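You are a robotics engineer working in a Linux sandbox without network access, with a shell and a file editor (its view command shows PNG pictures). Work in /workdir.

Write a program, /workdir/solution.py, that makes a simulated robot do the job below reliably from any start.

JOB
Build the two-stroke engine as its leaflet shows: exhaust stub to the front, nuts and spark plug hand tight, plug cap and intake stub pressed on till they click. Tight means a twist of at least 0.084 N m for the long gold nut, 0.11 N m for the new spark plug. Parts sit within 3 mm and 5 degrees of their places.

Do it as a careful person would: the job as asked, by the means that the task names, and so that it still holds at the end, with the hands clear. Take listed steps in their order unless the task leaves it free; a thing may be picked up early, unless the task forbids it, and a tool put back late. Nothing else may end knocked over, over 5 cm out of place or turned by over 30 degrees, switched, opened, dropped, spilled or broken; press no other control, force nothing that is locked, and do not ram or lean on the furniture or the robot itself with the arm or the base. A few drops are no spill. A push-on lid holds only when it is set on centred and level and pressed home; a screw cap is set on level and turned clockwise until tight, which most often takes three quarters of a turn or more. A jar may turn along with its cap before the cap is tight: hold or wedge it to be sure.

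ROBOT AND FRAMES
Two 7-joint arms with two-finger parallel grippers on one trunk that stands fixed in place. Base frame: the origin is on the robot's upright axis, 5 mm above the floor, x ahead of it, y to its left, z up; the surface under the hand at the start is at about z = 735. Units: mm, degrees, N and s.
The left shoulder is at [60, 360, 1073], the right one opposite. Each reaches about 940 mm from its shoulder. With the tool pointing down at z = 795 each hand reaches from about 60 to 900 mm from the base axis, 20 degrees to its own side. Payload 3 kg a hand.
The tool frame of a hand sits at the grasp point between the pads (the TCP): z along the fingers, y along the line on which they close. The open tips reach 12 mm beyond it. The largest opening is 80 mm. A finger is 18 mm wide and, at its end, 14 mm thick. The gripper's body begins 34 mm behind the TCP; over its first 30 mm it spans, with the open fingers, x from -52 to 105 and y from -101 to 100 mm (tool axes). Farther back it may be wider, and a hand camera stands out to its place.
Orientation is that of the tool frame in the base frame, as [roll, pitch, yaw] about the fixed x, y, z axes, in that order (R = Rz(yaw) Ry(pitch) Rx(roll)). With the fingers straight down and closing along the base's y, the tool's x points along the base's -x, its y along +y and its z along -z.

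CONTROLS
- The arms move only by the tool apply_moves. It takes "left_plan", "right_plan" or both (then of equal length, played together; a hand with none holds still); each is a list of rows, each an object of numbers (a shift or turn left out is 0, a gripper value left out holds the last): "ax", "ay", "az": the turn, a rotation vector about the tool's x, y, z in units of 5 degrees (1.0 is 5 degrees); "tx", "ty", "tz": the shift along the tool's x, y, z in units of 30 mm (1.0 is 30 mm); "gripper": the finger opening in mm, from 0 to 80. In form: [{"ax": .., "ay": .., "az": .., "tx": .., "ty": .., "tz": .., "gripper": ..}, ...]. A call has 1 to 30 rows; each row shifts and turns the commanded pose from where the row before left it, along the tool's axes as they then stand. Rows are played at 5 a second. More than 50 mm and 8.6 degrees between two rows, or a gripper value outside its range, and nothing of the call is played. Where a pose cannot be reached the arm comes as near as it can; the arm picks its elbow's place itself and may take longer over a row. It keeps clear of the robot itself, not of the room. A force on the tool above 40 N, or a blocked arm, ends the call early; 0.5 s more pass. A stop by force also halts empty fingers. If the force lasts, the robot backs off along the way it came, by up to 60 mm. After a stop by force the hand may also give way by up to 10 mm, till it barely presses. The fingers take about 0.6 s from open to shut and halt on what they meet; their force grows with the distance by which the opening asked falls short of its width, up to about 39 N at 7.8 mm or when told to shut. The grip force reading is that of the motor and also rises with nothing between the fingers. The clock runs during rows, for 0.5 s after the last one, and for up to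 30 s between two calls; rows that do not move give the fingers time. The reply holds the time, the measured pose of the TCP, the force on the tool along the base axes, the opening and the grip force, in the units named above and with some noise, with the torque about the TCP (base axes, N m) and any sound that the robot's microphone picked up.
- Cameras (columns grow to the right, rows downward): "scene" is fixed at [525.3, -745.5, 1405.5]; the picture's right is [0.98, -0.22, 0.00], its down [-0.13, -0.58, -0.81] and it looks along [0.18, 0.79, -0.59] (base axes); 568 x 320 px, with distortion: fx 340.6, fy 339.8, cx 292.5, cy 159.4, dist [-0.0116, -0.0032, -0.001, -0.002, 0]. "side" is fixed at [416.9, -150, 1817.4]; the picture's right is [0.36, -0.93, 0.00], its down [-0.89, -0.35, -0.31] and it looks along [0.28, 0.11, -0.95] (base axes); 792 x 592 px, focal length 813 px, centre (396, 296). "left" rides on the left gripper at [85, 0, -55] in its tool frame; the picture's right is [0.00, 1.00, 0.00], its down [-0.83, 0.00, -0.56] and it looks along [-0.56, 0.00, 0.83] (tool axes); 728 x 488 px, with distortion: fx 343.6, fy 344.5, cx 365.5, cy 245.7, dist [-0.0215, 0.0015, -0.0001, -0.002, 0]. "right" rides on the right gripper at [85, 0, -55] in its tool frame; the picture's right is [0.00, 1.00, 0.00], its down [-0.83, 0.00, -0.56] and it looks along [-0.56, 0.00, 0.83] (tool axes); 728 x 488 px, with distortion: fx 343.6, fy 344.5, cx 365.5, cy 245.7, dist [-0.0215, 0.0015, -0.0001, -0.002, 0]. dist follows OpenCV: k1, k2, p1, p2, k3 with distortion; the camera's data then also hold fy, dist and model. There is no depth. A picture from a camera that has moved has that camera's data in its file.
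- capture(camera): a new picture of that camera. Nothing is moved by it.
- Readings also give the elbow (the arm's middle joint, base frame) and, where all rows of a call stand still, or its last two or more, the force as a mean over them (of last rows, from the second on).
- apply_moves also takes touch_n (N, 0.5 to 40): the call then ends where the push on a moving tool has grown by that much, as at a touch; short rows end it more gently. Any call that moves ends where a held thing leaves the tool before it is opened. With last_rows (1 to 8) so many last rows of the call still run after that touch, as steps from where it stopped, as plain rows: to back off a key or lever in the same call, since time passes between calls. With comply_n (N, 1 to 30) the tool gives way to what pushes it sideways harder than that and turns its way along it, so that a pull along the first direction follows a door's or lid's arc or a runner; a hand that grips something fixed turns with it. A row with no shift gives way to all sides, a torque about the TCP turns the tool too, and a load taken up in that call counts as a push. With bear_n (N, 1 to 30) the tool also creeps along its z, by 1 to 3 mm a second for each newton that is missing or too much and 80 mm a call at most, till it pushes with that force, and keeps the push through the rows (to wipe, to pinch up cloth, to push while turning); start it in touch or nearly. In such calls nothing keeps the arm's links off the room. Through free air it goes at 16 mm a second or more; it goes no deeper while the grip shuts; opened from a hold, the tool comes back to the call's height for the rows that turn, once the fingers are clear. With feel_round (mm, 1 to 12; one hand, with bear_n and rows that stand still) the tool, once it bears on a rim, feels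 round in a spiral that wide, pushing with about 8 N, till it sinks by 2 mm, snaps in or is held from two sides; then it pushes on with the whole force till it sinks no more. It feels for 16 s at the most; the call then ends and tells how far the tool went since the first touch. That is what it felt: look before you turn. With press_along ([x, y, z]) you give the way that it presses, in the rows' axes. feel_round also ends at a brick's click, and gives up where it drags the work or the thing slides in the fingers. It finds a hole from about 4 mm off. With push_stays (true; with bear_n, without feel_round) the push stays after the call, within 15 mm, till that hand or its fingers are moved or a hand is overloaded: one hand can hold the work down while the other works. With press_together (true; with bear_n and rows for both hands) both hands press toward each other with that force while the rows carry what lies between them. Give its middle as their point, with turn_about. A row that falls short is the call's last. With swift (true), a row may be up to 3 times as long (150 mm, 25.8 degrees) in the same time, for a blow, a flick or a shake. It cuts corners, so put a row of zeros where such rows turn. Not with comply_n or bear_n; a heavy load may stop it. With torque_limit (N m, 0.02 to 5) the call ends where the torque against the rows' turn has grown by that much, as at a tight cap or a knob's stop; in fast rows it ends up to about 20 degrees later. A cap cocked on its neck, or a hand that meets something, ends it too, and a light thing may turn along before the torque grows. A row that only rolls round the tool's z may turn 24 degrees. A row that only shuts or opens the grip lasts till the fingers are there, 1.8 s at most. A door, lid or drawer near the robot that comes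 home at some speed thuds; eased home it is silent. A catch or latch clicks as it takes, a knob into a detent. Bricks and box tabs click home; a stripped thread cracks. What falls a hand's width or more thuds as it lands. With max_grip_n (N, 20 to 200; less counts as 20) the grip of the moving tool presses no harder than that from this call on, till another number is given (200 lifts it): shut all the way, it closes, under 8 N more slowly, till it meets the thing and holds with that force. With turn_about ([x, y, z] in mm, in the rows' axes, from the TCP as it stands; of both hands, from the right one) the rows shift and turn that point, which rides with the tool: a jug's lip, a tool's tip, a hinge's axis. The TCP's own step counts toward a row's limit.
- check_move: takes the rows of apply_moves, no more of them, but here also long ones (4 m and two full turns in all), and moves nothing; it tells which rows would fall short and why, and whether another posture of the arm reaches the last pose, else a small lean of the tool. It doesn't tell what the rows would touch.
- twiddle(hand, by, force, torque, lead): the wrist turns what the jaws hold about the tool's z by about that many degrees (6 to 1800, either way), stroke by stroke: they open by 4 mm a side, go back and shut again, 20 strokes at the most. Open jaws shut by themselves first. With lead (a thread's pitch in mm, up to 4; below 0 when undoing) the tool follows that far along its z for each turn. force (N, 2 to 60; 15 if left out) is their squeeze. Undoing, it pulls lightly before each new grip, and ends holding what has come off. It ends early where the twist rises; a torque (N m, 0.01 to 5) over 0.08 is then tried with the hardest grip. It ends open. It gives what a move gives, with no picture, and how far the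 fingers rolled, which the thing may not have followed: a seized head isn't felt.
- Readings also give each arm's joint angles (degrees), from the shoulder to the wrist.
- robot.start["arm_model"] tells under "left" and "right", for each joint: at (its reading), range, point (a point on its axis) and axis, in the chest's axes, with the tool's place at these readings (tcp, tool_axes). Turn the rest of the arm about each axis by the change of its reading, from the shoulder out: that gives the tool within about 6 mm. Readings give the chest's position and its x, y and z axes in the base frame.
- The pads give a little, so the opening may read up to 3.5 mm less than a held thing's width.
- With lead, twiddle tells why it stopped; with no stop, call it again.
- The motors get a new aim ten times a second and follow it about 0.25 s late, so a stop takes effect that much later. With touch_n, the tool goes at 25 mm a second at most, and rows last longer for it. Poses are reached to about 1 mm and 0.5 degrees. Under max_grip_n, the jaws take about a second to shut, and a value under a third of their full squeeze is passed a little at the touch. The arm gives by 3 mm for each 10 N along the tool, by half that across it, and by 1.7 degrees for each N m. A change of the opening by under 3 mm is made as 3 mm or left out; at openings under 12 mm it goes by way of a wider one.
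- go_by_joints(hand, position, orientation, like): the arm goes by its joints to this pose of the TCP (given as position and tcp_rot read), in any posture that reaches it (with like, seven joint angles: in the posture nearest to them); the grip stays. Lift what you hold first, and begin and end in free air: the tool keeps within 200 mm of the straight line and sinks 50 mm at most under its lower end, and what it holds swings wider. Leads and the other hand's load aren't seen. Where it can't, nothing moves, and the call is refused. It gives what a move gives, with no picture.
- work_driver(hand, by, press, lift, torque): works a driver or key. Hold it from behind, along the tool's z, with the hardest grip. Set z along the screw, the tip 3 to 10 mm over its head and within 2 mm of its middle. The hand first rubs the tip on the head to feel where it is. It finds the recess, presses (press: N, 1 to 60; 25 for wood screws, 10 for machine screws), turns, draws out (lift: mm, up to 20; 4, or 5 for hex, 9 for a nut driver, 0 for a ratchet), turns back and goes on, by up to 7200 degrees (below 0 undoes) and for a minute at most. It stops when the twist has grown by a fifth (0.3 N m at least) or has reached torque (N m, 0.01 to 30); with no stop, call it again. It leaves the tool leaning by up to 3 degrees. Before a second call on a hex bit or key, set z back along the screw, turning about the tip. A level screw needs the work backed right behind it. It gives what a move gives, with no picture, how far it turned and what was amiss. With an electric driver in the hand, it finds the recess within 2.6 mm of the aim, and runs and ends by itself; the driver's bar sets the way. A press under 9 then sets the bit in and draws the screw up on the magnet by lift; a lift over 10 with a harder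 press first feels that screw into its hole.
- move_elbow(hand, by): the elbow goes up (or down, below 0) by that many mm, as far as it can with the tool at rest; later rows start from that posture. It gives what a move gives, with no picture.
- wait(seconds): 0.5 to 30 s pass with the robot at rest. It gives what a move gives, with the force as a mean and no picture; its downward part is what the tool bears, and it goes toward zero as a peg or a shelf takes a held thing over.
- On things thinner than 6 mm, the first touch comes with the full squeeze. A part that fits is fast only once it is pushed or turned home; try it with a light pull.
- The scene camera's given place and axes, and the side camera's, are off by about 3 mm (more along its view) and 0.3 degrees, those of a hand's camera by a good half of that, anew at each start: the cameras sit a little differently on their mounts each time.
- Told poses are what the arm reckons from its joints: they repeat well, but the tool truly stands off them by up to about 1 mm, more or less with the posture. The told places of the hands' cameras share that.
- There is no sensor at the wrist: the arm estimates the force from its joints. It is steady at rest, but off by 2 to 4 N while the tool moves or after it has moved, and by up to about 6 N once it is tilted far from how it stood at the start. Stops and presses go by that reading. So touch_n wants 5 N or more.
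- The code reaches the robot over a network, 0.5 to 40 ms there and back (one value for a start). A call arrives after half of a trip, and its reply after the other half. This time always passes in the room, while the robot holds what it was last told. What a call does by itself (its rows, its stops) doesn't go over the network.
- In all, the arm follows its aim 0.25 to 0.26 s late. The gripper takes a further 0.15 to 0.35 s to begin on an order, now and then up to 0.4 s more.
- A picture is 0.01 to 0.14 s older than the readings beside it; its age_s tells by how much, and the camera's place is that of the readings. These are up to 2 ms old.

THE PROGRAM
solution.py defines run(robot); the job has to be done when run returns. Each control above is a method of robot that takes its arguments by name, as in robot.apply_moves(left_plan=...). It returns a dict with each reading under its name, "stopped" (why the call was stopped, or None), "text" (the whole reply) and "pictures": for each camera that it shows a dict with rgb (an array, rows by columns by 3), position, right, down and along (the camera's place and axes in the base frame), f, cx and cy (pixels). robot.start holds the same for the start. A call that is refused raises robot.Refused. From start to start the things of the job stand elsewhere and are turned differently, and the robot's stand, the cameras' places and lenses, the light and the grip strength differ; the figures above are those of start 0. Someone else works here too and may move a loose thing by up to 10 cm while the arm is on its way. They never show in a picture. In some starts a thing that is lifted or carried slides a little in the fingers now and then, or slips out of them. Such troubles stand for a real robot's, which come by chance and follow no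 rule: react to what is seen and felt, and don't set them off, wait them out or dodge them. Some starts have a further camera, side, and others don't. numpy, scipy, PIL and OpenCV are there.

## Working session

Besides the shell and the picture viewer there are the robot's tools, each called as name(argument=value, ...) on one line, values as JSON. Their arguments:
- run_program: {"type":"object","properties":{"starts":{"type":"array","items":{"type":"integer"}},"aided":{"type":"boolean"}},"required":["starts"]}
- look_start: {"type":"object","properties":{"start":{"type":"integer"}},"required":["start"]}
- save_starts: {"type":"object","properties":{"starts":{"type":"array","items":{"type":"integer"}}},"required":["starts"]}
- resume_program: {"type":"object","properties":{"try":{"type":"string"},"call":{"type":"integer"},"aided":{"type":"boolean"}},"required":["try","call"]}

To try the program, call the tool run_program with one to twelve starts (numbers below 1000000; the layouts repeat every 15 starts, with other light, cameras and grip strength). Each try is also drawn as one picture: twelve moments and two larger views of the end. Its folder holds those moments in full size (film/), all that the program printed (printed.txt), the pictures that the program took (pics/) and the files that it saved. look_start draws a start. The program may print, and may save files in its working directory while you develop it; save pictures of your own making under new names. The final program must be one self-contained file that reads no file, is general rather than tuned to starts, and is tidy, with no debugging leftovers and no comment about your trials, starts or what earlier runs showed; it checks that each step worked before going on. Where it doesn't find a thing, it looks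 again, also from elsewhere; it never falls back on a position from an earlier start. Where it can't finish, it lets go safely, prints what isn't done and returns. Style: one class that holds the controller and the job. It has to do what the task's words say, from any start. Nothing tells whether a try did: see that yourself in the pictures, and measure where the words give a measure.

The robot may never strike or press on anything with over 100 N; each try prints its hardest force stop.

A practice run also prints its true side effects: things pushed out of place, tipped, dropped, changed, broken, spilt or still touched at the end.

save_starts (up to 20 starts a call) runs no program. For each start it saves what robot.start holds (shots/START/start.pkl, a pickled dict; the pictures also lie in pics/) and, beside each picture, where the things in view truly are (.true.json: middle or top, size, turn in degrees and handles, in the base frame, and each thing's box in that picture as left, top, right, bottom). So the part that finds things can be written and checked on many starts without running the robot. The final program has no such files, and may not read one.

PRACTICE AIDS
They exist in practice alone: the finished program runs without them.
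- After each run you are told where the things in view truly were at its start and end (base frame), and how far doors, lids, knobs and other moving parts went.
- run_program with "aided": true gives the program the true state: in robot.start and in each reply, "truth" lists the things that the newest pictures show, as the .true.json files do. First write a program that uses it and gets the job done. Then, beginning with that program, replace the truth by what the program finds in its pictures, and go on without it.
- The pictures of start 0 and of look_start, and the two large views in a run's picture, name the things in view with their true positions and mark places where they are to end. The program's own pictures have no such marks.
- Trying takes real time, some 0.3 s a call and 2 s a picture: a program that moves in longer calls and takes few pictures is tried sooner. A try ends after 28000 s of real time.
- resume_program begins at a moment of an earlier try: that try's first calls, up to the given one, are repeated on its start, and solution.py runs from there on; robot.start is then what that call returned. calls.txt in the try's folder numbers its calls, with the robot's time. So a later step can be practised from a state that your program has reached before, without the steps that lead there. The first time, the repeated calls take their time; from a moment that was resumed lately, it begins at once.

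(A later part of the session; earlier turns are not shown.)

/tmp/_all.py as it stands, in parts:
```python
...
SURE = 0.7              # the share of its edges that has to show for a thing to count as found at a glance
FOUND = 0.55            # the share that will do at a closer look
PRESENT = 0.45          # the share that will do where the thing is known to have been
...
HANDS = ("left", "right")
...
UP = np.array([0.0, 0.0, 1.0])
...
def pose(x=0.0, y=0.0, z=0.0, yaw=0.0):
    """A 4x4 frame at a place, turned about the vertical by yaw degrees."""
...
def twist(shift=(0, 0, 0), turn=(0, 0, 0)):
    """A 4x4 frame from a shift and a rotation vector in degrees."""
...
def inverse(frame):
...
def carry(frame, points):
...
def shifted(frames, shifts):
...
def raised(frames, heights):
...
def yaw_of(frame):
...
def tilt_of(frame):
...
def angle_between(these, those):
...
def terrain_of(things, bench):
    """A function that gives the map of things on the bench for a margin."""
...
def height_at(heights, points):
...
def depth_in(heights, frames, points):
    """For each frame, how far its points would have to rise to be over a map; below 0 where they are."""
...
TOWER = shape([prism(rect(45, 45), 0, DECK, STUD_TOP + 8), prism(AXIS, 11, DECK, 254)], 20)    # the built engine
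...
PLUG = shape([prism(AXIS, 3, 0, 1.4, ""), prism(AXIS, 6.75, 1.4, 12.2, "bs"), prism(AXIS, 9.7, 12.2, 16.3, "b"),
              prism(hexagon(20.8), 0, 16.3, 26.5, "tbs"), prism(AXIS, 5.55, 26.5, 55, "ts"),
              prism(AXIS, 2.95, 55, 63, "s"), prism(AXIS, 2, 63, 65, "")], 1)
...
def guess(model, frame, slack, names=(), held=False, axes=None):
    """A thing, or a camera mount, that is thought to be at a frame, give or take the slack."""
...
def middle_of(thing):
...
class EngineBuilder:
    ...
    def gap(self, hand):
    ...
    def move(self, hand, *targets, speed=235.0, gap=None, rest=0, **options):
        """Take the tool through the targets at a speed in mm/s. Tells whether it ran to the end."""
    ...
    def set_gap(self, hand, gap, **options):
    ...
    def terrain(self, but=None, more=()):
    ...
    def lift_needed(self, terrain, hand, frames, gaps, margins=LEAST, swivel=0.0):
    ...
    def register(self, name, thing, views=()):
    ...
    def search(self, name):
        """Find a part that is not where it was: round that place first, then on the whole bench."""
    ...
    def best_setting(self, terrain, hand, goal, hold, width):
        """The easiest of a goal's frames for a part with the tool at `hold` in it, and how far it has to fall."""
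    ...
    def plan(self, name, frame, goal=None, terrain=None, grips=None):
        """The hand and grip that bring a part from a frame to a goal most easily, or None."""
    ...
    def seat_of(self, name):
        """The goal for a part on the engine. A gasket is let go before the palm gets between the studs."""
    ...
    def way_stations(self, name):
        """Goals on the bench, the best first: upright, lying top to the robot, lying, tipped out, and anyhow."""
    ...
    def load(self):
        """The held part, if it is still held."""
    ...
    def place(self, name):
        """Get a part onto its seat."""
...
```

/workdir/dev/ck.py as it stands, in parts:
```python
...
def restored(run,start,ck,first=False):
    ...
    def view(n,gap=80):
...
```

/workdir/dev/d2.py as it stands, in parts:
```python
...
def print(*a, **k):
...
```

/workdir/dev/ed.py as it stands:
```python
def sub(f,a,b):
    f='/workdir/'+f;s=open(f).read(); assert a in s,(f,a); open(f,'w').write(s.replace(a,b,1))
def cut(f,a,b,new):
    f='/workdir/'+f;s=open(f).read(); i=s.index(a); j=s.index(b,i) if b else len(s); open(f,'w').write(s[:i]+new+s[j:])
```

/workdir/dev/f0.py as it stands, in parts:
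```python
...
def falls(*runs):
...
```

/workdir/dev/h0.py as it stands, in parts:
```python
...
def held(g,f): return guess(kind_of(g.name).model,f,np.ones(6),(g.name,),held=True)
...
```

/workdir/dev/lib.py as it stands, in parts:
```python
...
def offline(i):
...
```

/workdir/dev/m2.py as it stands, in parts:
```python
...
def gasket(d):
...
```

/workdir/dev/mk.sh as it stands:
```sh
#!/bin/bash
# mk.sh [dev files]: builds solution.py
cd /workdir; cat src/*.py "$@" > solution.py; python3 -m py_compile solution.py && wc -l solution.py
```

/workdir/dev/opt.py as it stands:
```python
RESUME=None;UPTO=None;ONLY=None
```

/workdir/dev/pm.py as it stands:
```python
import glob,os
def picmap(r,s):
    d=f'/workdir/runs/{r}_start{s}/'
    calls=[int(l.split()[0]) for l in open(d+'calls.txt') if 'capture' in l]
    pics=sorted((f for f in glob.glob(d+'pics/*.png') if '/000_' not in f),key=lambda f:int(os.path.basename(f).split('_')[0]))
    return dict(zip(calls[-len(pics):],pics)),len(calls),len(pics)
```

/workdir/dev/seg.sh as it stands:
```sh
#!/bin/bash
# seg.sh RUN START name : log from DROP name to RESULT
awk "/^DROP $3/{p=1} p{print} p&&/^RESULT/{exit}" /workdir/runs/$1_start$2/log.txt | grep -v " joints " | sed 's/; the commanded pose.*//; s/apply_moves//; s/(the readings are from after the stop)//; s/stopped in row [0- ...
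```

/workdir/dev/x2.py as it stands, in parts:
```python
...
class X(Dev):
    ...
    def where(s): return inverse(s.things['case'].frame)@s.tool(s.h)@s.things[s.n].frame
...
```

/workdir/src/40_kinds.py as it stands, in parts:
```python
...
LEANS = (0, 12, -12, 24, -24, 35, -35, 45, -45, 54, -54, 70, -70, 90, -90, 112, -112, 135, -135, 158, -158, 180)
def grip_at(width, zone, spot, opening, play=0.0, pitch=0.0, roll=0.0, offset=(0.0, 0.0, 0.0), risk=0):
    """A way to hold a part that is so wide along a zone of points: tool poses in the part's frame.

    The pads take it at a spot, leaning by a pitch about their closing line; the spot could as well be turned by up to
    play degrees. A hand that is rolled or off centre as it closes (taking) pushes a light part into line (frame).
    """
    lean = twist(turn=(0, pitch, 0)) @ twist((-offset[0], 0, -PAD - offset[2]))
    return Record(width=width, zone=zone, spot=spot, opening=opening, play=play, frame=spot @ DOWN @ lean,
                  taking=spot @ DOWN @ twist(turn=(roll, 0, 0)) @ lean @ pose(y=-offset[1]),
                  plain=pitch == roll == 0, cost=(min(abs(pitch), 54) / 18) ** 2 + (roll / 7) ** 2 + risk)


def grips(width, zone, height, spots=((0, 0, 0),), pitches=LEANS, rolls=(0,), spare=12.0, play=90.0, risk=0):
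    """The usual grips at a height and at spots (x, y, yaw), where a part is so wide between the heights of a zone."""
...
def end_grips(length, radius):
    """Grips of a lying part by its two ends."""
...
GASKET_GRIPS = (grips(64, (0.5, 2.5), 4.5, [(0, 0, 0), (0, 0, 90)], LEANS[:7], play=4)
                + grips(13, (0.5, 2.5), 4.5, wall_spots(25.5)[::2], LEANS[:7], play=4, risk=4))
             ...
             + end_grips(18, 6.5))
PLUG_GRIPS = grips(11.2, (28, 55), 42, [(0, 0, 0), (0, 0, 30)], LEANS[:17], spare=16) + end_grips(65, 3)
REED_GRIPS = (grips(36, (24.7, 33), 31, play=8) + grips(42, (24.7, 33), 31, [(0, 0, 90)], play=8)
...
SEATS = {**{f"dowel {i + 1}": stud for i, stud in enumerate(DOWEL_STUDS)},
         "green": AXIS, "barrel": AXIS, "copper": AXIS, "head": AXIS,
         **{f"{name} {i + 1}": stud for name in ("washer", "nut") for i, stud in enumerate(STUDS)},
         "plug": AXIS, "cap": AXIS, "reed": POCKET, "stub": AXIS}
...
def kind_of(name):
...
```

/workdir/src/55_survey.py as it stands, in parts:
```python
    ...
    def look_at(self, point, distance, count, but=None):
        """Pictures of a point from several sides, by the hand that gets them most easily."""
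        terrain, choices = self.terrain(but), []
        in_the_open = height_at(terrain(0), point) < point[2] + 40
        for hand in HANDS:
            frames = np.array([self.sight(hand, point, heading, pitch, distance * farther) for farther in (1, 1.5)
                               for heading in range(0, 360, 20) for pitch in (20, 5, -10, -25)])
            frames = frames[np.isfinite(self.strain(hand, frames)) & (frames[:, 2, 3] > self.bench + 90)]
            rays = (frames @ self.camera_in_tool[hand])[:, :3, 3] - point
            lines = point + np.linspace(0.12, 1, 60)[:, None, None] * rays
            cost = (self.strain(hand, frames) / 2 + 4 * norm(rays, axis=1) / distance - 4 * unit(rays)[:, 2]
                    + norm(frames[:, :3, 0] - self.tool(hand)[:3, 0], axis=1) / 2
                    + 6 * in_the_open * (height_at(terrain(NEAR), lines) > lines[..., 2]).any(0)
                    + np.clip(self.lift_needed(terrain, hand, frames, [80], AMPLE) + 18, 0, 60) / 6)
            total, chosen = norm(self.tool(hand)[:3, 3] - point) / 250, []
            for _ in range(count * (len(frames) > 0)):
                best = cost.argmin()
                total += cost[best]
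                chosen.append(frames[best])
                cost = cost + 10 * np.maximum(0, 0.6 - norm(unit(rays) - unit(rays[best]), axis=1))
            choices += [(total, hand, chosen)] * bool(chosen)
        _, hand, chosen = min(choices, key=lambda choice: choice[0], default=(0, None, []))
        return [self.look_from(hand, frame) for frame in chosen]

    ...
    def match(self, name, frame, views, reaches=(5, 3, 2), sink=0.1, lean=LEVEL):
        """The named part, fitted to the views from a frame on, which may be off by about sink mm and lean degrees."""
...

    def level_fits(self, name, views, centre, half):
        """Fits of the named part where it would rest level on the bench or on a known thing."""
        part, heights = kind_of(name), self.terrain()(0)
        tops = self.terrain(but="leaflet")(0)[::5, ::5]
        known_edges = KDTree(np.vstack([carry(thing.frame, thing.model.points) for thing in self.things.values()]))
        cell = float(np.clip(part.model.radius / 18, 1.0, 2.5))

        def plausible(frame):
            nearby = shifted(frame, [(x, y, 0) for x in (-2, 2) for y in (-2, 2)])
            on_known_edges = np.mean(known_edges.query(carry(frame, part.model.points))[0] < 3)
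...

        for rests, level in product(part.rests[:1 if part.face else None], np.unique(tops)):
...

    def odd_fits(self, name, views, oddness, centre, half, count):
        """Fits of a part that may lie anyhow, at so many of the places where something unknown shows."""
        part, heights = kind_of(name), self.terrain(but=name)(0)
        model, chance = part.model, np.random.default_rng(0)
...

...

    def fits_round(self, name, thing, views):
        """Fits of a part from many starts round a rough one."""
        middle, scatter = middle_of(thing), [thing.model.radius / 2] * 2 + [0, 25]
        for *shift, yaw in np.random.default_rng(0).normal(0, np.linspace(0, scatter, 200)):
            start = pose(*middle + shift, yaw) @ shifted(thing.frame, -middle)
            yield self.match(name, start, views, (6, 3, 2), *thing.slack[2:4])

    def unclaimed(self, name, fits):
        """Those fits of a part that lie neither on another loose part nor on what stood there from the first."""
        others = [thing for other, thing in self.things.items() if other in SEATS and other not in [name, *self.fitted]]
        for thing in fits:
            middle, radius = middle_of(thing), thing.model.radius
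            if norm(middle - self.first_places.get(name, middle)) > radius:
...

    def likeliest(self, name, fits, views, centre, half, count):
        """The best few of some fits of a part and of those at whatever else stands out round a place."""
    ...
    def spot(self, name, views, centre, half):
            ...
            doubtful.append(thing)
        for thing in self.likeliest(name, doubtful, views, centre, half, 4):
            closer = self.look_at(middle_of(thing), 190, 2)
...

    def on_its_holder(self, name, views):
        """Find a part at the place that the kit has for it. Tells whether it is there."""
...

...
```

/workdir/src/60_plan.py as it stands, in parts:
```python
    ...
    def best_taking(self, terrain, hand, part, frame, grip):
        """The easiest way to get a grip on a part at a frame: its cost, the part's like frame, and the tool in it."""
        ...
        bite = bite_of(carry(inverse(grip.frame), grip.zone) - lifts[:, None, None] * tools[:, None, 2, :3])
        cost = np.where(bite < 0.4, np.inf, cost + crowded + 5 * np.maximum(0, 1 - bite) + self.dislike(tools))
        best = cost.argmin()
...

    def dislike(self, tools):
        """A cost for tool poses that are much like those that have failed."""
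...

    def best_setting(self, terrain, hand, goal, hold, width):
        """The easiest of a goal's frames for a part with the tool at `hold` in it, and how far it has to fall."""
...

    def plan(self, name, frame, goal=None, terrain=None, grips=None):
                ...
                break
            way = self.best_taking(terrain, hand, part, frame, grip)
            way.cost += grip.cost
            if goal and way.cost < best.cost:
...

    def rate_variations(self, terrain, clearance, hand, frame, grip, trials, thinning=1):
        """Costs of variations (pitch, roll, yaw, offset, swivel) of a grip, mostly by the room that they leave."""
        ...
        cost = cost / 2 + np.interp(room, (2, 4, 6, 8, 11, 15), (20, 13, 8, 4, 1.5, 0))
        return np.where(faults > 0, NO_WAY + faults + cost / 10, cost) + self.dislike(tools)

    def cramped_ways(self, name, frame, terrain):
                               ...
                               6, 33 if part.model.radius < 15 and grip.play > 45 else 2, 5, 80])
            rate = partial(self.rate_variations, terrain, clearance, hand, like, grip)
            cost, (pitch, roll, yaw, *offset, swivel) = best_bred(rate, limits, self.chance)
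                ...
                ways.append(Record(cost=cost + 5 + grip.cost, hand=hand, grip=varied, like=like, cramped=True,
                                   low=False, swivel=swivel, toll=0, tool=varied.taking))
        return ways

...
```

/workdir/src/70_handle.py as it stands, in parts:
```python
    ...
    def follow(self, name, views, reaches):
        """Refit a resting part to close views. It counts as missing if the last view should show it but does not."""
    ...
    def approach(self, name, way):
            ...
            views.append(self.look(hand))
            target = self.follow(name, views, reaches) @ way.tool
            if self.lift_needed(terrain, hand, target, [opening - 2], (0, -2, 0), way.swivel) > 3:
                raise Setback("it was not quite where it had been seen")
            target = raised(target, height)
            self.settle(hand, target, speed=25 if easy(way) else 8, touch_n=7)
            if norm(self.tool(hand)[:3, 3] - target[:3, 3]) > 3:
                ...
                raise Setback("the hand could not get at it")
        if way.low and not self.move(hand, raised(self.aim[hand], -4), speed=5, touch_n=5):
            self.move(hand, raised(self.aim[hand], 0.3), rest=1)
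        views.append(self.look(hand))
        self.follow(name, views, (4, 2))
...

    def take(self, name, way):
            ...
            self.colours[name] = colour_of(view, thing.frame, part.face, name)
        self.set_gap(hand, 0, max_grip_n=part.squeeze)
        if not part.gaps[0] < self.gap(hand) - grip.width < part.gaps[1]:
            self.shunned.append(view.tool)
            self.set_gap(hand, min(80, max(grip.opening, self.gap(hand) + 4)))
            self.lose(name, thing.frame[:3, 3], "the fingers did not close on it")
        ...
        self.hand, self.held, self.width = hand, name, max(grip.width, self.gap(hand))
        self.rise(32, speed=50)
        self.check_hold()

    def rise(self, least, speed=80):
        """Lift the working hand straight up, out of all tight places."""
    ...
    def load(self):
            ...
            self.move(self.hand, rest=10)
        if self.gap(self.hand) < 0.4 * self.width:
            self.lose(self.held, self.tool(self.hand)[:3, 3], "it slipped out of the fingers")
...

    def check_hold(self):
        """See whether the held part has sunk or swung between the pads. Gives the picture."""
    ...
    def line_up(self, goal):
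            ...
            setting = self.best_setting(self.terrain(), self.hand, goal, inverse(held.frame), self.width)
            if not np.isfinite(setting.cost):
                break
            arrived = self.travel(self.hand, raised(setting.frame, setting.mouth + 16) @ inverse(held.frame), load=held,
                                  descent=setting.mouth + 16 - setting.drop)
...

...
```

```bash
cd /workdir && grep -A7 -B3 "hold #155 " runs/031_start6/log.txt | cut -c1-170; echo; grep -A6 -B3 "hold #255 " runs/031_start16/log.txt | cut -c1-170;echo; grep -A6 -B3 "hold #265 " runs/033_start6/log.txt | cut -c1-170
```

```text
  #149 apply_moves left {'max_grip_n': 20} p[598.6, 447.6, 769.9] F[0.4, 1.2, 0.7] gap 62.9/20.2 
 hold #152 [-0.56 -0.09 -9.89] r[ -0.02   0.13 -89.85] 0.83/289 firm 62.9
  #154 apply_moves left {} p[454.8, 157.8, 871.1] F[1.3, 1.2, -1.0] gap 54.2/0.0 stopped in row 19 (left hand): the held thing left the tool; the commanded pose is now th
 hold #155 [-0.55 -3.55 -9.89] r[ -0.01   0.13 -89.86] 0.09/263 firm 54.2
 LOSE #157 green [627.3 150.5 967.7] [([458.0, 165.0, 745.0], -74.0, 0), ([707.0, 464.0, 761.0], -81.0, 0)]
PRINT The green base gasket: it slipped out of the fingers.
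 ring #158 False [5.05 5.07 5.05] [3.   3.71 3.17] 
 ring #165 False [4.99 5.01 4.99] [3.   3.71 3.17] 
 ring #165 False [5.37 5.4  5.39] [3.   3.71 3.17] 
 LOSE #165 green [627.71 146.88 835.99] [([458.0, 165.0, 745.0], -74.0, 0), ([707.0, 464.0, 761.0], -81.0, 0)]
CHECKPOINT search call 165 clock 258.1

  #249 apply_moves left {'max_grip_n': 20} p[597.3, 417.2, 772.3] F[-0.6, -0.5, 0.1] gap 63.0/18.5 
 hold #252 [-0.63 -0.13 -8.81] r[  0.08  -0.02 -89.86] 0.85/283 firm 63.0
  #254 apply_moves left {} p[515.8, 154.5, 887.9] F[1.4, 0.1, -1.3] gap 53.9/0.1 heard: thud | stopped in row 19 (left hand): the held thing left the tool; the commanded 
 hold #255 [-0.62 -0.17 -8.8 ] r[  0.08  -0.03 -89.98] 0.17/258 firm 53.9
 LOSE #257 copper [659.6  97.5 969.8] [([659.0, 97.0, 841.0], -80.0, 0), ([518.0, 154.0, 749.0], -75.0, 0)]
PRINT The copper head gasket: it slipped out of the fingers.
 ring #258 False [4.89 4.92 4.94] [4.39 3.77 2.88] 
 ring #264 False [5.24 5.29 5.33] [4.39 3.77 2.88] 
 ring #264 False [5.19 5.24 5.26] [4.39 3.77 2.88] 
 LOSE #264 copper [658.42  97.41 903.04] [([659.0, 97.0, 841.0], -80.0, 0), ([518.0, 154.0, 749.0], -75.0, 0)]

 at [452.11 159.34 744.6 ] yaw 99.21 tilt 0.03 score 0.91 n 957 
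  #261 apply_moves right {'max_grip_n': 20} p[452.0, 159.4, 756.9] F[1.1, 0.8, 1.5] gap 62.9/20.3 
  #263 apply_moves right {} p[451.9, 159.7, 771.2] F[-0.7, -0.6, -0.4] gap 58.0/0.1 stopped in row 2 (right hand): the held thing left the tool; the commanded pose is now
 hold #265 [ -0.63  -0.68 -12.5 ] r[ 0.    0.26 -0.11] 0.07/185 firm 26.0
 LOSE #268 green [627.3 147.7 969.3] [([453.0, 152.0, 745.0], -66.0, 0), ([707.0, 464.0, 761.0], -81.0, 0)]
PRINT The green base gasket: it slipped out of the fingers.
 ring #269 False [5.34 5.37 5.35] [3.83 4.48 4.02] 
 ring #277 False [5.18 5.21 5.19] [3.83 4.48 4.02] 
 ring #277 False [4.92 4.92 4.87] [3.83 4.48 4.02] 
 LOSE #277 green [627.68 146.81 835.78] [([453.0, 152.0, 745.0], -66.0, 0), ([707.0, 464.0, 761.0], -81.0, 0)]
```

```bash
cd /workdir && export OMP_NUM_THREADS=1 && python3 - <<'E'
exec(open('dev/ed.py').read())
f='src/70_handle.py'
sub(f,'''        if way.low and not self.move(hand, raised(self.aim[hand], -4), speed=5, touch_n=5):
            self.move(hand, raised(self.aim[hand], 0.3), rest=1)
''','''        if way.low:     # a flat part is taken with the fingertips resting on what it lies on
            self.move(hand, raised(self.aim[hand], -4.3), speed=5, touch_n=12)
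''')
sub(f,'''            target = self.follow(name, views, reaches) @ way.tool
            if self.lift_needed(terrain, hand, target, [opening - 2], (0, -2, 0), way.swivel) > 3:
                raise''','''            target = self.follow(name, views, reaches) @ way.tool
            planned, needed = self.lift_needed(terrain, hand, np.array([way.like @ way.tool, target]),
                                               [opening - 2], (0, -2, 0), way.swivel)
            if needed > max(planned, 0) + 3 and norm((target - way.like @ way.tool) * [40, 40, 40, 1]) > 1.5:
                raise''')
sub(f,'''        self.set_gap(hand, 0, max_grip_n=part.squeeze)
        if not part.gaps[0] < self.gap(hand) - grip.width < part.gaps[1]:
            self.shunned.append(view.tool)
''','''        self.shunned.append(view.tool)      # till the grip has proved itself
        self.set_gap(hand, 0, max_grip_n=part.squeeze)
        if not part.gaps[0] < self.gap(hand) - grip.width < part.gaps[1]:
''')
sub(f,'''        self.rise(32, speed=50)
        self.check_hold()
''','''        self.rise(32, speed=50)
        self.check_hold()
        self.shunned.pop()
''')
sub(f,"self.gap(self.hand) < 0.4 * self.width:","self.gap(self.hand) < max(0.4 * self.width, self.width - 22):")
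sub(f,'''            if not np.isfinite(setting.cost):
                break
''','''            if not np.isfinite(setting.cost) or (kind_of(self.held).grips is GASKET_GRIPS and held.score < PRESENT):
                break
''')
f='src/60_plan.py'
sub(f,"cost = np.where(bite < 0.4, np.inf, cost + crowded + 5 * np.maximum(0, 1 - bite) + self.dislike(tools))","cost = np.where(bite < 0.4, np.inf, cost + crowded + 5 * np.maximum(0, 1 - bite) + self.dislike(part, tools))")
cut(f,"    def dislike(self","    def best_setting",'''    def dislike(self, part, tools):
        """A cost for tool poses that are much like those that have failed, or that lean to pick up a flat gasket."""
        cost = sum(6 * (norm((tools - failed) * [25, 25, 25, 1], axis=(1, 2)) < 15) for failed in self.shunned)
        leaning = np.minimum(angle_between(tools[:, :3, 2], -UP), 14) * (tools[:, 2, 3] < self.bench + 16)
        return cost + leaning * (part.grips is GASKET_GRIPS)

''')
sub(f,"cost / 10, cost) + self.dislike(tools)","cost / 10, cost) + self.dislike(part, tools)")
sub(f,"def rate_variations(self, terrain, clearance, hand, frame, grip, trials, thinning=1):","def rate_variations(self, terrain, clearance, hand, part, frame, grip, trials, thinning=1):")
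sub(f,"terrain, clearance, hand, like, grip)","terrain, clearance, hand, part, like, grip)")
sub(f,'''                                   low=False, swivel=swivel''','''                                   low=bool(part.face and like[2, 2] > 0.9), swivel=swivel''')
sub(f,'''            way = self.best_taking(terrain, hand, part, frame, grip)
''','''            if grip.risk and goal and goal.base:
                continue
            way = self.best_taking(terrain, hand, part, frame, grip)
''')
sub('src/40_kinds.py',"plain=pitch == roll == 0, cost=","plain=pitch == roll == 0, risk=risk, cost=")
sub('src/40_kinds.py','''pushes a light part into line (frame).
''','''pushes a light part into line (frame).
    A grip with a risk is only good for moving the part to a better place.
''')
E
cat dev/p2.py; cat dev/lib.py | head -60; dev/seg.sh 033 8 plug | grep "PLAN\|FALLEN\|line_up\| at " | cut -c1-170 | head -12; ls runs/033_start8/ck*
```

```text
exec(open('/workdir/dev/lib.py').read())
def desc(s,w):
    f=w.like@w.tool;a=s.posture(w.hand,f,w.swivel);T=s.terrain(s.cur)
    m=[max([m for m in range(14) if s.overlaps(T,w.hand,f,[w.grip.opening],(1,m,m),w.swivel)[k]<0.01],default=-1) for k in (1,2)]
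    d=inverse(w.grip.frame)@w.grip.taking
    return f'{w.hand[0].upper()} c{w.cost:.0f} tilt{180-tilt_of(f):.0f} m{m} turn{a.turn:.0f} swivel{w.swivel:.0f} q5={a.roll:.0f} bend{a.bend:.0f} span{a.span:.0f} w{w.grip.width} open{w.grip.opening:.0f} roll{np.degrees(f[2,1]):.0f} bite{bite_of(carry(inverse(w.tool),w.grip.zone)):.1f}'
class F(EngineBuilder):
    def take(s,n,w):
        s.cur=n;s.w=w
        if w.cost>6: s.out+=f'\n    {n} {desc(s,w)} {time.time()-s.t0:.0f}s'
    def put(s,g):
        b=s.best_setting(s.terrain(s.cur),s.w.hand,g,s.w.grip.frame,s.w.grip.width)
        s.things[s.cur].frame=b.frame
        if not g.base: s.out+=f' {s.cur}->bench tilt {tilt_of(b.frame):.0f}'
        return True
    def confirm(s,n): return 0
    def work_in(s,n): pass
    def screw_down(s,n):
        s.things[n].frame=raised(s.things[n].frame,-6)
        if not s.plan(n,s.things[n].frame,grips=kind_of(n).grips[:1]): s.out+=f' [{n} NO SCREW]'
    def persist(s,step,n,tries=1):
        try: step(n)
        except Setback as e: s.out+=f'\n    [{n} {e}]';s.things[n].frame=s.seat_of(n).frames[0]
for i in map(int,sys.argv[1:]):
    s=offline(i);s.__class__=F;s.things,s.mounts,s.bench=pickle.load(open(f'/workdir/dev/world{i}.pkl','rb'));s.t0=time.time();s.out=f'{i}:'
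    if 'dowel 2' not in s.things: s.register('dowel 2',guess(DOWEL,pose(568,37,s.bench+5.3,113)@twist(turn=(90,0,0))@pose(z=-7.5),[1]*6))
    s.things['reed'].model=REED;s.clear_the_engine()
    for n in SEATS: s.install(n)
    print(s.out,f'| {time.time()-s.t0:.0f}s',flush=True)
import glob,json,sys,os,pickle
_src=''.join(open(f).read() for f in sorted(glob.glob('/workdir/src/*.py')))
open('/tmp/_all.py','w').write(_src)
exec(compile(_src,'/tmp/_all.py','exec'))
np.set_printoptions(precision=2,suppress=True,linewidth=180)
CAM_IN_TOOL=np.array([[0,-0.828,-0.5607,85],[1,0,0,0],[0,-0.5607,0.828,-55],[0,0,0,1.]])
def new_mount(): return guess(None,np.eye(4),[2,2,3,.25,.25,.25])
def loadview(path,mounts,gap=80):
    p=json.load(open(path.replace('.png','.json')));p['rgb']=cv2.imread(path)[:,:,::-1].copy()
    key=(path.split('/pics')[0],path.split('_')[-1][:-4])
    v=make_view(p,mounts.setdefault(key,new_mount()));v.path=path
    if key[1] in('left','right'):
        v.tool=v.told@inverse(CAM_IN_TOOL); v.blockers.append(('fingers',fingers_at(gap),v.tool))
    return v
def draw(view,things,sc=3,pad=25,reach=2,maxw=900):
    ms=[m for t in things if (m:=find_edges(view,t,reach))]
    if not ms: return np.zeros((10,10,3),np.uint8)
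    px=np.vstack([m.pixels for m in ms]);H,W=view.rgb.shape[:2]
    x0,y0=np.maximum(px.min(0)-pad,0).astype(int);x1,y1=np.minimum(px.max(0)+pad,[W,H]).astype(int)
    sc=min(sc,maxw/max(x1-x0,y1-y0))
    im=cv2.resize(view.rgb[y0:y1,x0:x1,::-1],None,fx=sc,fy=sc,interpolation=cv2.INTER_CUBIC)
    im=(255*(im/255.)**0.75).astype(np.uint8)
    for m in ms:
        ok=np.abs(edge_terms(m,0.8)[0])<0.8
        for p,o in zip(m.pixels,ok):
            cv2.circle(im,tuple(np.round((((p-[x0,y0]+.5)*sc-.5)*8)).astype(int)),9,(0,255,0) if o else (255,0,255),-1,cv2.LINE_AA,3)
    return im[::-1,::-1].copy()
def montage(name,ims,cols=3):
    rows=[]
    for k in range(0,len(ims),cols):
        r=ims[k:k+cols];H=max(m.shape[0] for m in r)
        rows.append(np.hstack([np.pad(m,((0,H-m.shape[0]),(0,4),(0,0))) for m in r]))
    W=max(r.shape[1] for r in rows)
    cv2.imwrite(f'/workdir/view/{name}.png',np.vstack([np.pad(r,((0,4),(0,W-r.shape[1]),(0,0))) for r in rows]))
def show(t): return f'{t.frame[:3,3]} yaw {yaw_of(t.frame):.2f} tilt {tilt_of(t.frame):.2f} score {t.score:.2f} n {t.seen}'
def fitdims(build,dims,free,thing,views,reaches=(3,2,2),mounts=(),others=()):
    """joint refinement of the pose and of the free dimensions"""
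    for reach in reaches:
      for it in range(3):
        thing.model=build(Record(**dims))
        fit([thing]+list(others),views,(reach,),mounts)
        n=len(free)+6;A=np.diag(np.r_[1/thing.slack**2,np.ones(len(free))*0.3]);b=np.zeros(n)
        alts=[build(Record(**{**dims,k:dims[k]+1e-4})) for k in free]
        for v in views:
            m=find_edges(v,thing,reach)
            if not m: continue
            miss,w,J,_=edge_terms(m,max(0.8,reach*0.4))
            eye=inverse(inverse(camera_of(v))@frame_in(v,thing))[:3,3]
            P=edges_from(thing.model,eye)[0]
            idx=np.argmin(((m.points[:,None]-P[None])**2).sum(2),1)
            D=[]
            for a in alts:
                Q=edges_from(a,eye)[0]
                D.append(((Q-P)[idx]*J[:,:3]).sum(1)/1e-4 if Q.shape==P.shape else 0*miss)
            J=np.c_[J,np.array(D).T];A+=(J.T*w*4)@J;b+=(J.T*w*4)@miss
        s=np.linalg.solve(A,b);thing.frame=thing.frame@twist(s[:3],s[3:6])
        for k,d in zip(free,s[6:]): dims[k]+=float(d)
    thing.model=build(Record(**dims));fit([thing]+list(others),views,(2,),mounts)
    print({k:round(float(dims[k]),2) for k in free}); print(show(thing))
import time
FALLEN plug from [536.43 158.26 930.04] true [([567.0, 209.0, 758.0], -166.0, 90)] found [567.09 208.35 758.27] [573.84 176.56 758.26] yaw 28.92 tilt 89.99 score 0.90 n 5
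PLAN plug right c16 det2 tilt 20 grip 90 w65 yaw -168 turn -104 span 638 open 75 67s
 at [573.11 176.97 758.05] yaw -155.03 tilt 89.99 score 0.68 n 836 turn err 0.8
 line_up ('[ -60. -160. 10.4] r[ 24.88 -87.48 24.88]', 'drop 0.0')
PLAN plug right c30 det2 tilt 20 grip 90 w65 yaw -135 turn -72 span 641 open 75 66s
 at [473.07 288.45 757.81] yaw -99.35 tilt 90.00 score 0.70 n 835 turn err -8.4
 line_up ('[ -60. -160. 10.4] r[ 24.88 -87.48 24.88]', 'drop 0.0')
PLAN plug right c30 det2 tilt 20 grip 90 w65 yaw -135 turn -72 span 641 open 75 62s
 at [473.1 289.16 757.82] yaw -126.58 tilt 90.00 score 0.73 n 834 turn err -7.6
 line_up ('[ -60. -160. 10.4] r[ 24.88 -87.48 24.88]', 'drop 0.5')
PLAN plug right c30 det2 tilt 20 grip 90 w65 yaw -135 turn -72 span 641 open 75 58s
 at [472.53 289.02 758.12] yaw -78.40 tilt 89.99 score 0.73 n 838 turn err -6.9
runs/033_start8/ck168.pkl
runs/033_start8/ck1770.pkl
runs/033_start8/ck1801.pkl
runs/033_start8/ck185.pkl
runs/033_start8/ck1921.pkl
runs/033_start8/ck1997.pkl
runs/033_start8/ck2018.pkl
runs/033_start8/ck236.pkl
runs/033_start8/ck252.pkl
runs/033_start8/ck287.pkl
runs/033_start8/ck321.pkl
runs/033_start8/ck336.pkl
runs/033_start8/ck374.pkl
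runs/033_start8/ck407.pkl
runs/033_start8/ck423.pkl
runs/033_start8/ck464.pkl
runs/033_start8/ck479.pkl
runs/033_start8/ck518.pkl
runs/033_start8/ck533.pkl
runs/033_start8/ck570.pkl
runs/033_start8/ck586.pkl
runs/033_start8/ck59.pkl
runs/033_start8/ck639.pkl
runs/033_start8/ck65.pkl
runs/033_start8/ck657.pkl
runs/033_start8/ck694.pkl
runs/033_start8/ck709.pkl
runs/033_start8/ck91.pkl
```

```bash
cd /workdir && export OMP_NUM_THREADS=1 && grep CHECKPOINT runs/033_start8/log.txt | grep plug; cat > dev/x3.py <<'E'
exec(open('/workdir/dev/ck.py').read())
s=restored('033',8,709);n='plug';P=kind_of(n);case=s.things['crankcase'].frame
print(yaw_of(case),case[:3,3],[(k,np.round(carry(inverse(case),t.frame[:3,3]))) for k,t in s.things.items() if k not in s.fitted])
s.register(n,guess(PLUG,case@twist((-60,-160,10.4),(24.88,-87.48,24.88)),[1]*6));f=s.things[n].frame;print(f)
T=s.terrain(n);G=[s.seat_of(n)]+s.way_stations(n)
for g in P.grips:
  for h in HANDS:
    w=s.best_taking(T,h,P,f,g)
    c=[round(s.best_setting(T,h,x,g.frame,g.width).cost,1) for x in G[:3]]
    if g.cost>5 and yaw_of(g.spot)==0 or np.isfinite(w.cost): print(h,g.width,round(180-tilt_of(g.frame)),g.frame[2,0]>0,round(yaw_of(g.spot)),round(w.cost,1),*c)
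E
python3 dev/x3.py
```

```text
CHECKPOINT plug call 694 clock 1108.5
CHECKPOINT search plug call 709 clock 1130.0
-76.74912898904053 [642.54 267.38 747.41] [('crankcase', array([-0.,  0.,  0.])), ('leaflet', array([ 16., 216.,   6.])), ('board', array([265.,  37.,   0.])), ('rack', array([-329.,    5.,   -0.])), ('washer 2', array([243.,  -5.,  23.])), ('nut 2', array([246., -56.,  14.])), ('nut 4', array([346., -49.,  14.])), ('cap', array([332., 117.,  14.])), ('stub', array([259., 122.,   9.])), ('reed', array([ 240., -164.,    0.]))]
[[  0.     0.71  -0.71 473.04]
 [ -0.     0.71   0.71 289.1 ]
 [  1.    -0.     0.   757.82]
 [  0.     0.     0.     1.  ]]
left 11.2 45 True 0 inf 0.4 0.0 inf
right 11.2 45 True 0 inf 1.6 0.7 inf
left 11.2 45 False 0 inf 1.3 2.2 1.2
right 11.2 45 False 0 inf 0.7 0.0 1.2
left 11.2 54 True 0 inf 0.7 0.0 inf
right 11.2 54 True 0 inf 1.3 0.4 inf
left 11.2 54 False 0 inf 1.7 inf 0.8
right 11.2 54 False 0 inf 0.2 inf 0.9
left 11.2 70 True 0 3.9 inf inf 2.6
right 11.2 70 True 0 inf inf inf 0.2
left 11.2 70 False 0 3.2 inf inf 0.4
right 11.2 70 False 0 inf inf inf 0.4
left 11.2 90 True 0 inf inf inf 1.5
right 11.2 90 True 0 inf inf inf 0.0
left 11.2 90 False 0 inf inf inf 1.2
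right 11.2 90 False 0 2.1 inf inf 0.4
left 11.2 112 True 0 0.1 inf inf 0.1
right 11.2 112 True 0 2.1 inf inf 0.1
left 11.2 112 False 0 inf inf inf 1.8
right 11.2 112 False 0 2.0 inf inf 1.2
right 65 90 False 90 1.6 inf inf 0.0
left 65 90 True 90 0.2 inf inf 0.2
left 65 90 False 90 0.4 inf inf 2.7
right 65 90 False 90 0.1 inf inf 0.1
```

```bash
cd /workdir && export OMP_NUM_THREADS=1 && python3 - <<'E'
exec(open('dev/ed.py').read())
sub('src/40_kinds.py',"PLUG_GRIPS = grips(11.2, (28, 55), 42, [(0, 0, 0), (0, 0, 30)], LEANS[:17], spare=16) + end_grips(65, 3)",
"PLUG_GRIPS = (grips(11.2, (28, 55), 42, [(0, 0, 0), (0, 0, 30)], (*LEANS[:17], 62, -62), spare=16)\n              + end_grips(65, 3))")
E
cat > dev/x4.py <<'E'
# every kind, every rest, at every way-station: is there a way onward?
exec(open('/workdir/dev/lib.py').read())
for i in map(int,sys.argv[1:]):
  s=offline(i);W=pickle.load(open(f'/workdir/dev/world{i}.pkl','rb'));out=f'{i}:'
  for n in ['dowel 1','nut 1','plug','cap','reed','stub']:
    s.things={k:v for k,v in W[0].items() if k not in SEATS};s.bench=W[2];P=kind_of(n);s.things['tower']=guess(TOWER,s.things['crankcase'].frame,[1]*6);T=s.terrain(n);G=s.way_stations(n)
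    F=G[1].frames;R={}
    for f in F[np.random.default_rng(0).permutation(len(F))[:14]]:
        w=s.plan(n,f,G[0],T);R.setdefault(round(tilt_of(f)),[]).append(f'{w.cost:.0f}' if w else '-')
    out+=f'\n  {n} '+' '.join(f'{k}:'+','.join(v) for k,v in R.items())
  print(out,flush=True)
E
python3 dev/x4.py 8 0 & python3 dev/x4.py 3 12; wait
```

```text
8:
  dowel 1 90:-,-,-,-,-,-,-,-,-,-,-,-,-,-
  nut 1 90:-,-,-,-,-,-,-,-,-,-,-,-,-,-
  plug 97:11,10,11,9,-,-,9,11,9,9 90:10,9,9,10
  cap 90:10,9,8,-,-,8,7,8,9,9,9,9,9,9
  reed 72:3,-,3,4,3 82:8,-,4,5,5,4 56:2,1,1
  stub 97:-,-,-,-,-,-,-,-,-,-,-,-,-,-
3:
  dowel 1 90:-,-,-,-,-,-,-,-,-,-,-,-,-,-
  nut 1 90:-,-,-,-,-,-,-,-,-,-,-,-,-,-
  plug 97:11,10,11,10,10,10,10,10,10,10 90:9,9,9,9
  cap 90:9,9,9,9,9,8,-,8,9,10,10,9,9,9
  reed 82:5,4,6,5,5,5,4 72:3,3,2,2,3,3,3
  stub 97:-,-,-,-,-,-,-,-,-,-,-,-,-,-
0:
  dowel 1 90:-,-,-,-,-,-,-,-,-,-,-,-,-,-
  nut 1 90:-,-,-,-,-,-,-,-,-,-,-,-,-,-
  plug 97:10,10,12,10,10,10,10,10,10,10 90:9,9,9,9
  cap 90:9,-,9,9,9,8,8,8,9,11,11,9,10,9
  reed 72:2,2,2,2,2 82:4,4,6,4,6,5 56:2,2,2
  stub 97:-,-,-,-,-,-,-,-,-,-,-,-,-,-
12:
  dowel 1 90:-,-,-,-,-,-,-,-,-,-,-,-,-,-
  nut 1 90:-,-,-,-,-,-,-,-,-,-,-,-,-,-
  plug 97:11,10,11,10,12,10,10,11,10,10 90:9,10,9,9
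  cap 90:10,10,8,8,8,8,7,8,10,-,-,8,10,10
  reed 72:4,2,2,2,6 82:6,4,4,6,-,4 56:2,2,2
  stub 97:-,-,-,-,-,-,-,-,-,-,-,-,-,-
```

```bash
cd /workdir && export OMP_NUM_THREADS=1 && python3 - <<'E'
exec(open('dev/ed.py').read())
f='src/55_survey.py'
sub(f,'''    def level_fits(self''','''    def ground_for(self, name):
        """The map of what a part may come to rest on. A heavy one knocks loose parts away."""
        loose = set(SEATS) - set(self.fitted) if name in ("barrel", "head") else {name}
        return terrain_of([thing for other, thing in self.things.items() if other not in loose], self.bench)(0)

    def level_fits(self''')
sub(f,"part, heights = kind_of(name), self.terrain()(0)","part, heights = kind_of(name), self.ground_for(name)")
sub(f,"part, heights = kind_of(name), self.terrain(but=name)(0)","part, heights = kind_of(name), self.ground_for(name)")
cut(f,"    def fits_round(self","    def unclaimed",'''    def fits_round(self, name, thing, views):
        """Fits of a part from many starts round a rough one: lying as that one does, or in any way that it can rest."""
        part, heights, chance = kind_of(name), self.ground_for(name), np.random.default_rng(0)
        middle, scatter = middle_of(thing), [part.model.radius / 2] * 2 + [0, 25]
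        for *shift, yaw in chance.normal(0, np.linspace(0, scatter, 200)):
            start = pose(*middle + shift, yaw) @ shifted(thing.frame, -middle)
            yield self.match(name, start, views, (6, 3, 2), *thing.slack[2:4])
            for rest in map(chance.choice, part.rests):
                start = shifted(rest, middle + shift - carry(rest, part.model.middle))
                yield self.match(name, raised(start, depth_in(heights, start, part.model.skin)), views, (6, 3, 2))

''')
cut(f,"        for thing in self.likeliest(name, doubtful","    def on_its_holder",'''        best = Record(score=0.0)
        for thing in self.likeliest(name, doubtful, views, centre, half, 4):
            if best.score < SURE + 0.1:
                middle, radius = middle_of(thing), thing.model.radius
                closer = self.look_at(middle, min(125 + 2 * radius, 190), 2)
                again = self.likeliest(name, self.fits_round(name, thing, closer), closer, middle[:2], [radius + 15] * 2, 1)
                best = max([best, *again], key=lambda thing: thing.score)
        if best.score > FOUND - 0.05:
            self.register(name, best, views)
        return name in self.things

''')
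sub(f,"(frames[:, 2, 3] > self.bench + 90)","(frames[:, 2, 3] > self.bench + min(distance - 100, 90))")
E
python3 dev/f8.py 033 "33:(0:586|1:305|130:143|130:212|14:202|9:524)" 2>&1 | tail -20
```

```text
barrel 33:0:586
  round [0.94/1091 e3 t0] [0.15/1079 e44 t0] odd [0.94/1091 e3 t0] truth [0.93/1091 e2 t0] in 0.66 first 0.05 dist [190, 189]
dowel 33:1:305
  round [0.54/112 e3 t16] [0.43/134 e3 t5] odd [0.43/160 e5 t17] truth [0.73/154 e1 t90] in 0.62 first 0.12 dist [284, 189]
dowel 33:130:143
  round [0.67/201 e3 t90] [0.46/210 e6 t44] odd [0.51/212 e5 t16] truth [0.60/201 e2 t90] in 0.59 first 0.00 dist [194, 193]
dowel 33:130:212
  round [0.65/144 e1 t90] [0.45/194 e5 t0] odd [0.49/193 e5 t15] truth [0.63/147 e1 t90] in 0.61 first 0.06 dist [192, 192]
dowel 33:14:202
  round [0.54/198 e1 t90] [0.39/193 e5 t90] odd [0.50/209 e5 t24] truth [0.53/204 e1 t90] in 0.52 first 0.04 dist [192, 194]
washer 33:9:524
  round [0.90/137 e2 t15] [0.72/183 e9 t90] odd [0.74/163 e8 t90] truth [1.09/110 e1 t0] in 0.67 first 0.15 dist [191, 285]
```

```bash
cd /workdir && export OMP_NUM_THREADS=1 && cat > dev/x3.py <<'E'
exec(open('/workdir/dev/f0.py').read())
for f in falls('033'):
  if re.search('33:(1:305|9:524)',f.id):
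    s=restored(f.run,f.st,f.ck);T=np.array(f.true[0]);H=s.ground_for(f.name)
    print(f.id,f.true,carry(inverse(s.things['crankcase'].frame),T),s.bench);print(np.round(height_at(H,T+np.dstack([*np.mgrid[-12:13:4,-12:13:4],np.zeros((7,7))]))-s.bench))
E
python3 dev/x3.py
```

```text
dowel 33:1:305 ([658.0, -56.0, 743.0], -163.0, 90) [ 50.9  -26.65  12.51] 730.4948803000631
[[ 8.  8.  8.  8.  8. 86. 92.]
 [ 8.  8.  8.  8.  8. 86. 92.]
 [ 8.  8.  8.  8.  8.  8. 92.]
 [ 8.  8.  8. 70. 70. 70. 92.]
 [70. 70. 70. 70. 70. 70. 92.]
 [70. 70. 70. 70. 70. 70. 92.]
 [70. 70. 70. 70. 70. 70. 92.]]
washer 33:9:524 ([536.0, -52.0, 751.0], -74.0, 0) [  45.43 -134.84    1.24] 749.7641285320528
[[-0. -0. -0. -0. -0. -0. -0.]
 [-0. -0. -0. -0. -0. -0. -0.]
 [-0. -0. -0. -0. -0. -0. -0.]
 [33. 33. -0. -0. -0. -0. -0.]
 [33. 33. 33. 33. 33. -0. -0.]
 [33. 33. 33. 33. 33. 33. 33.]
 [33. 33. 33. 33. 33. 33. 33.]]
```

```bash
cd /workdir && dev/mk.sh dev/devmix.py dev/opt.py dev/j1.py
```

```text
2044 solution.py
```

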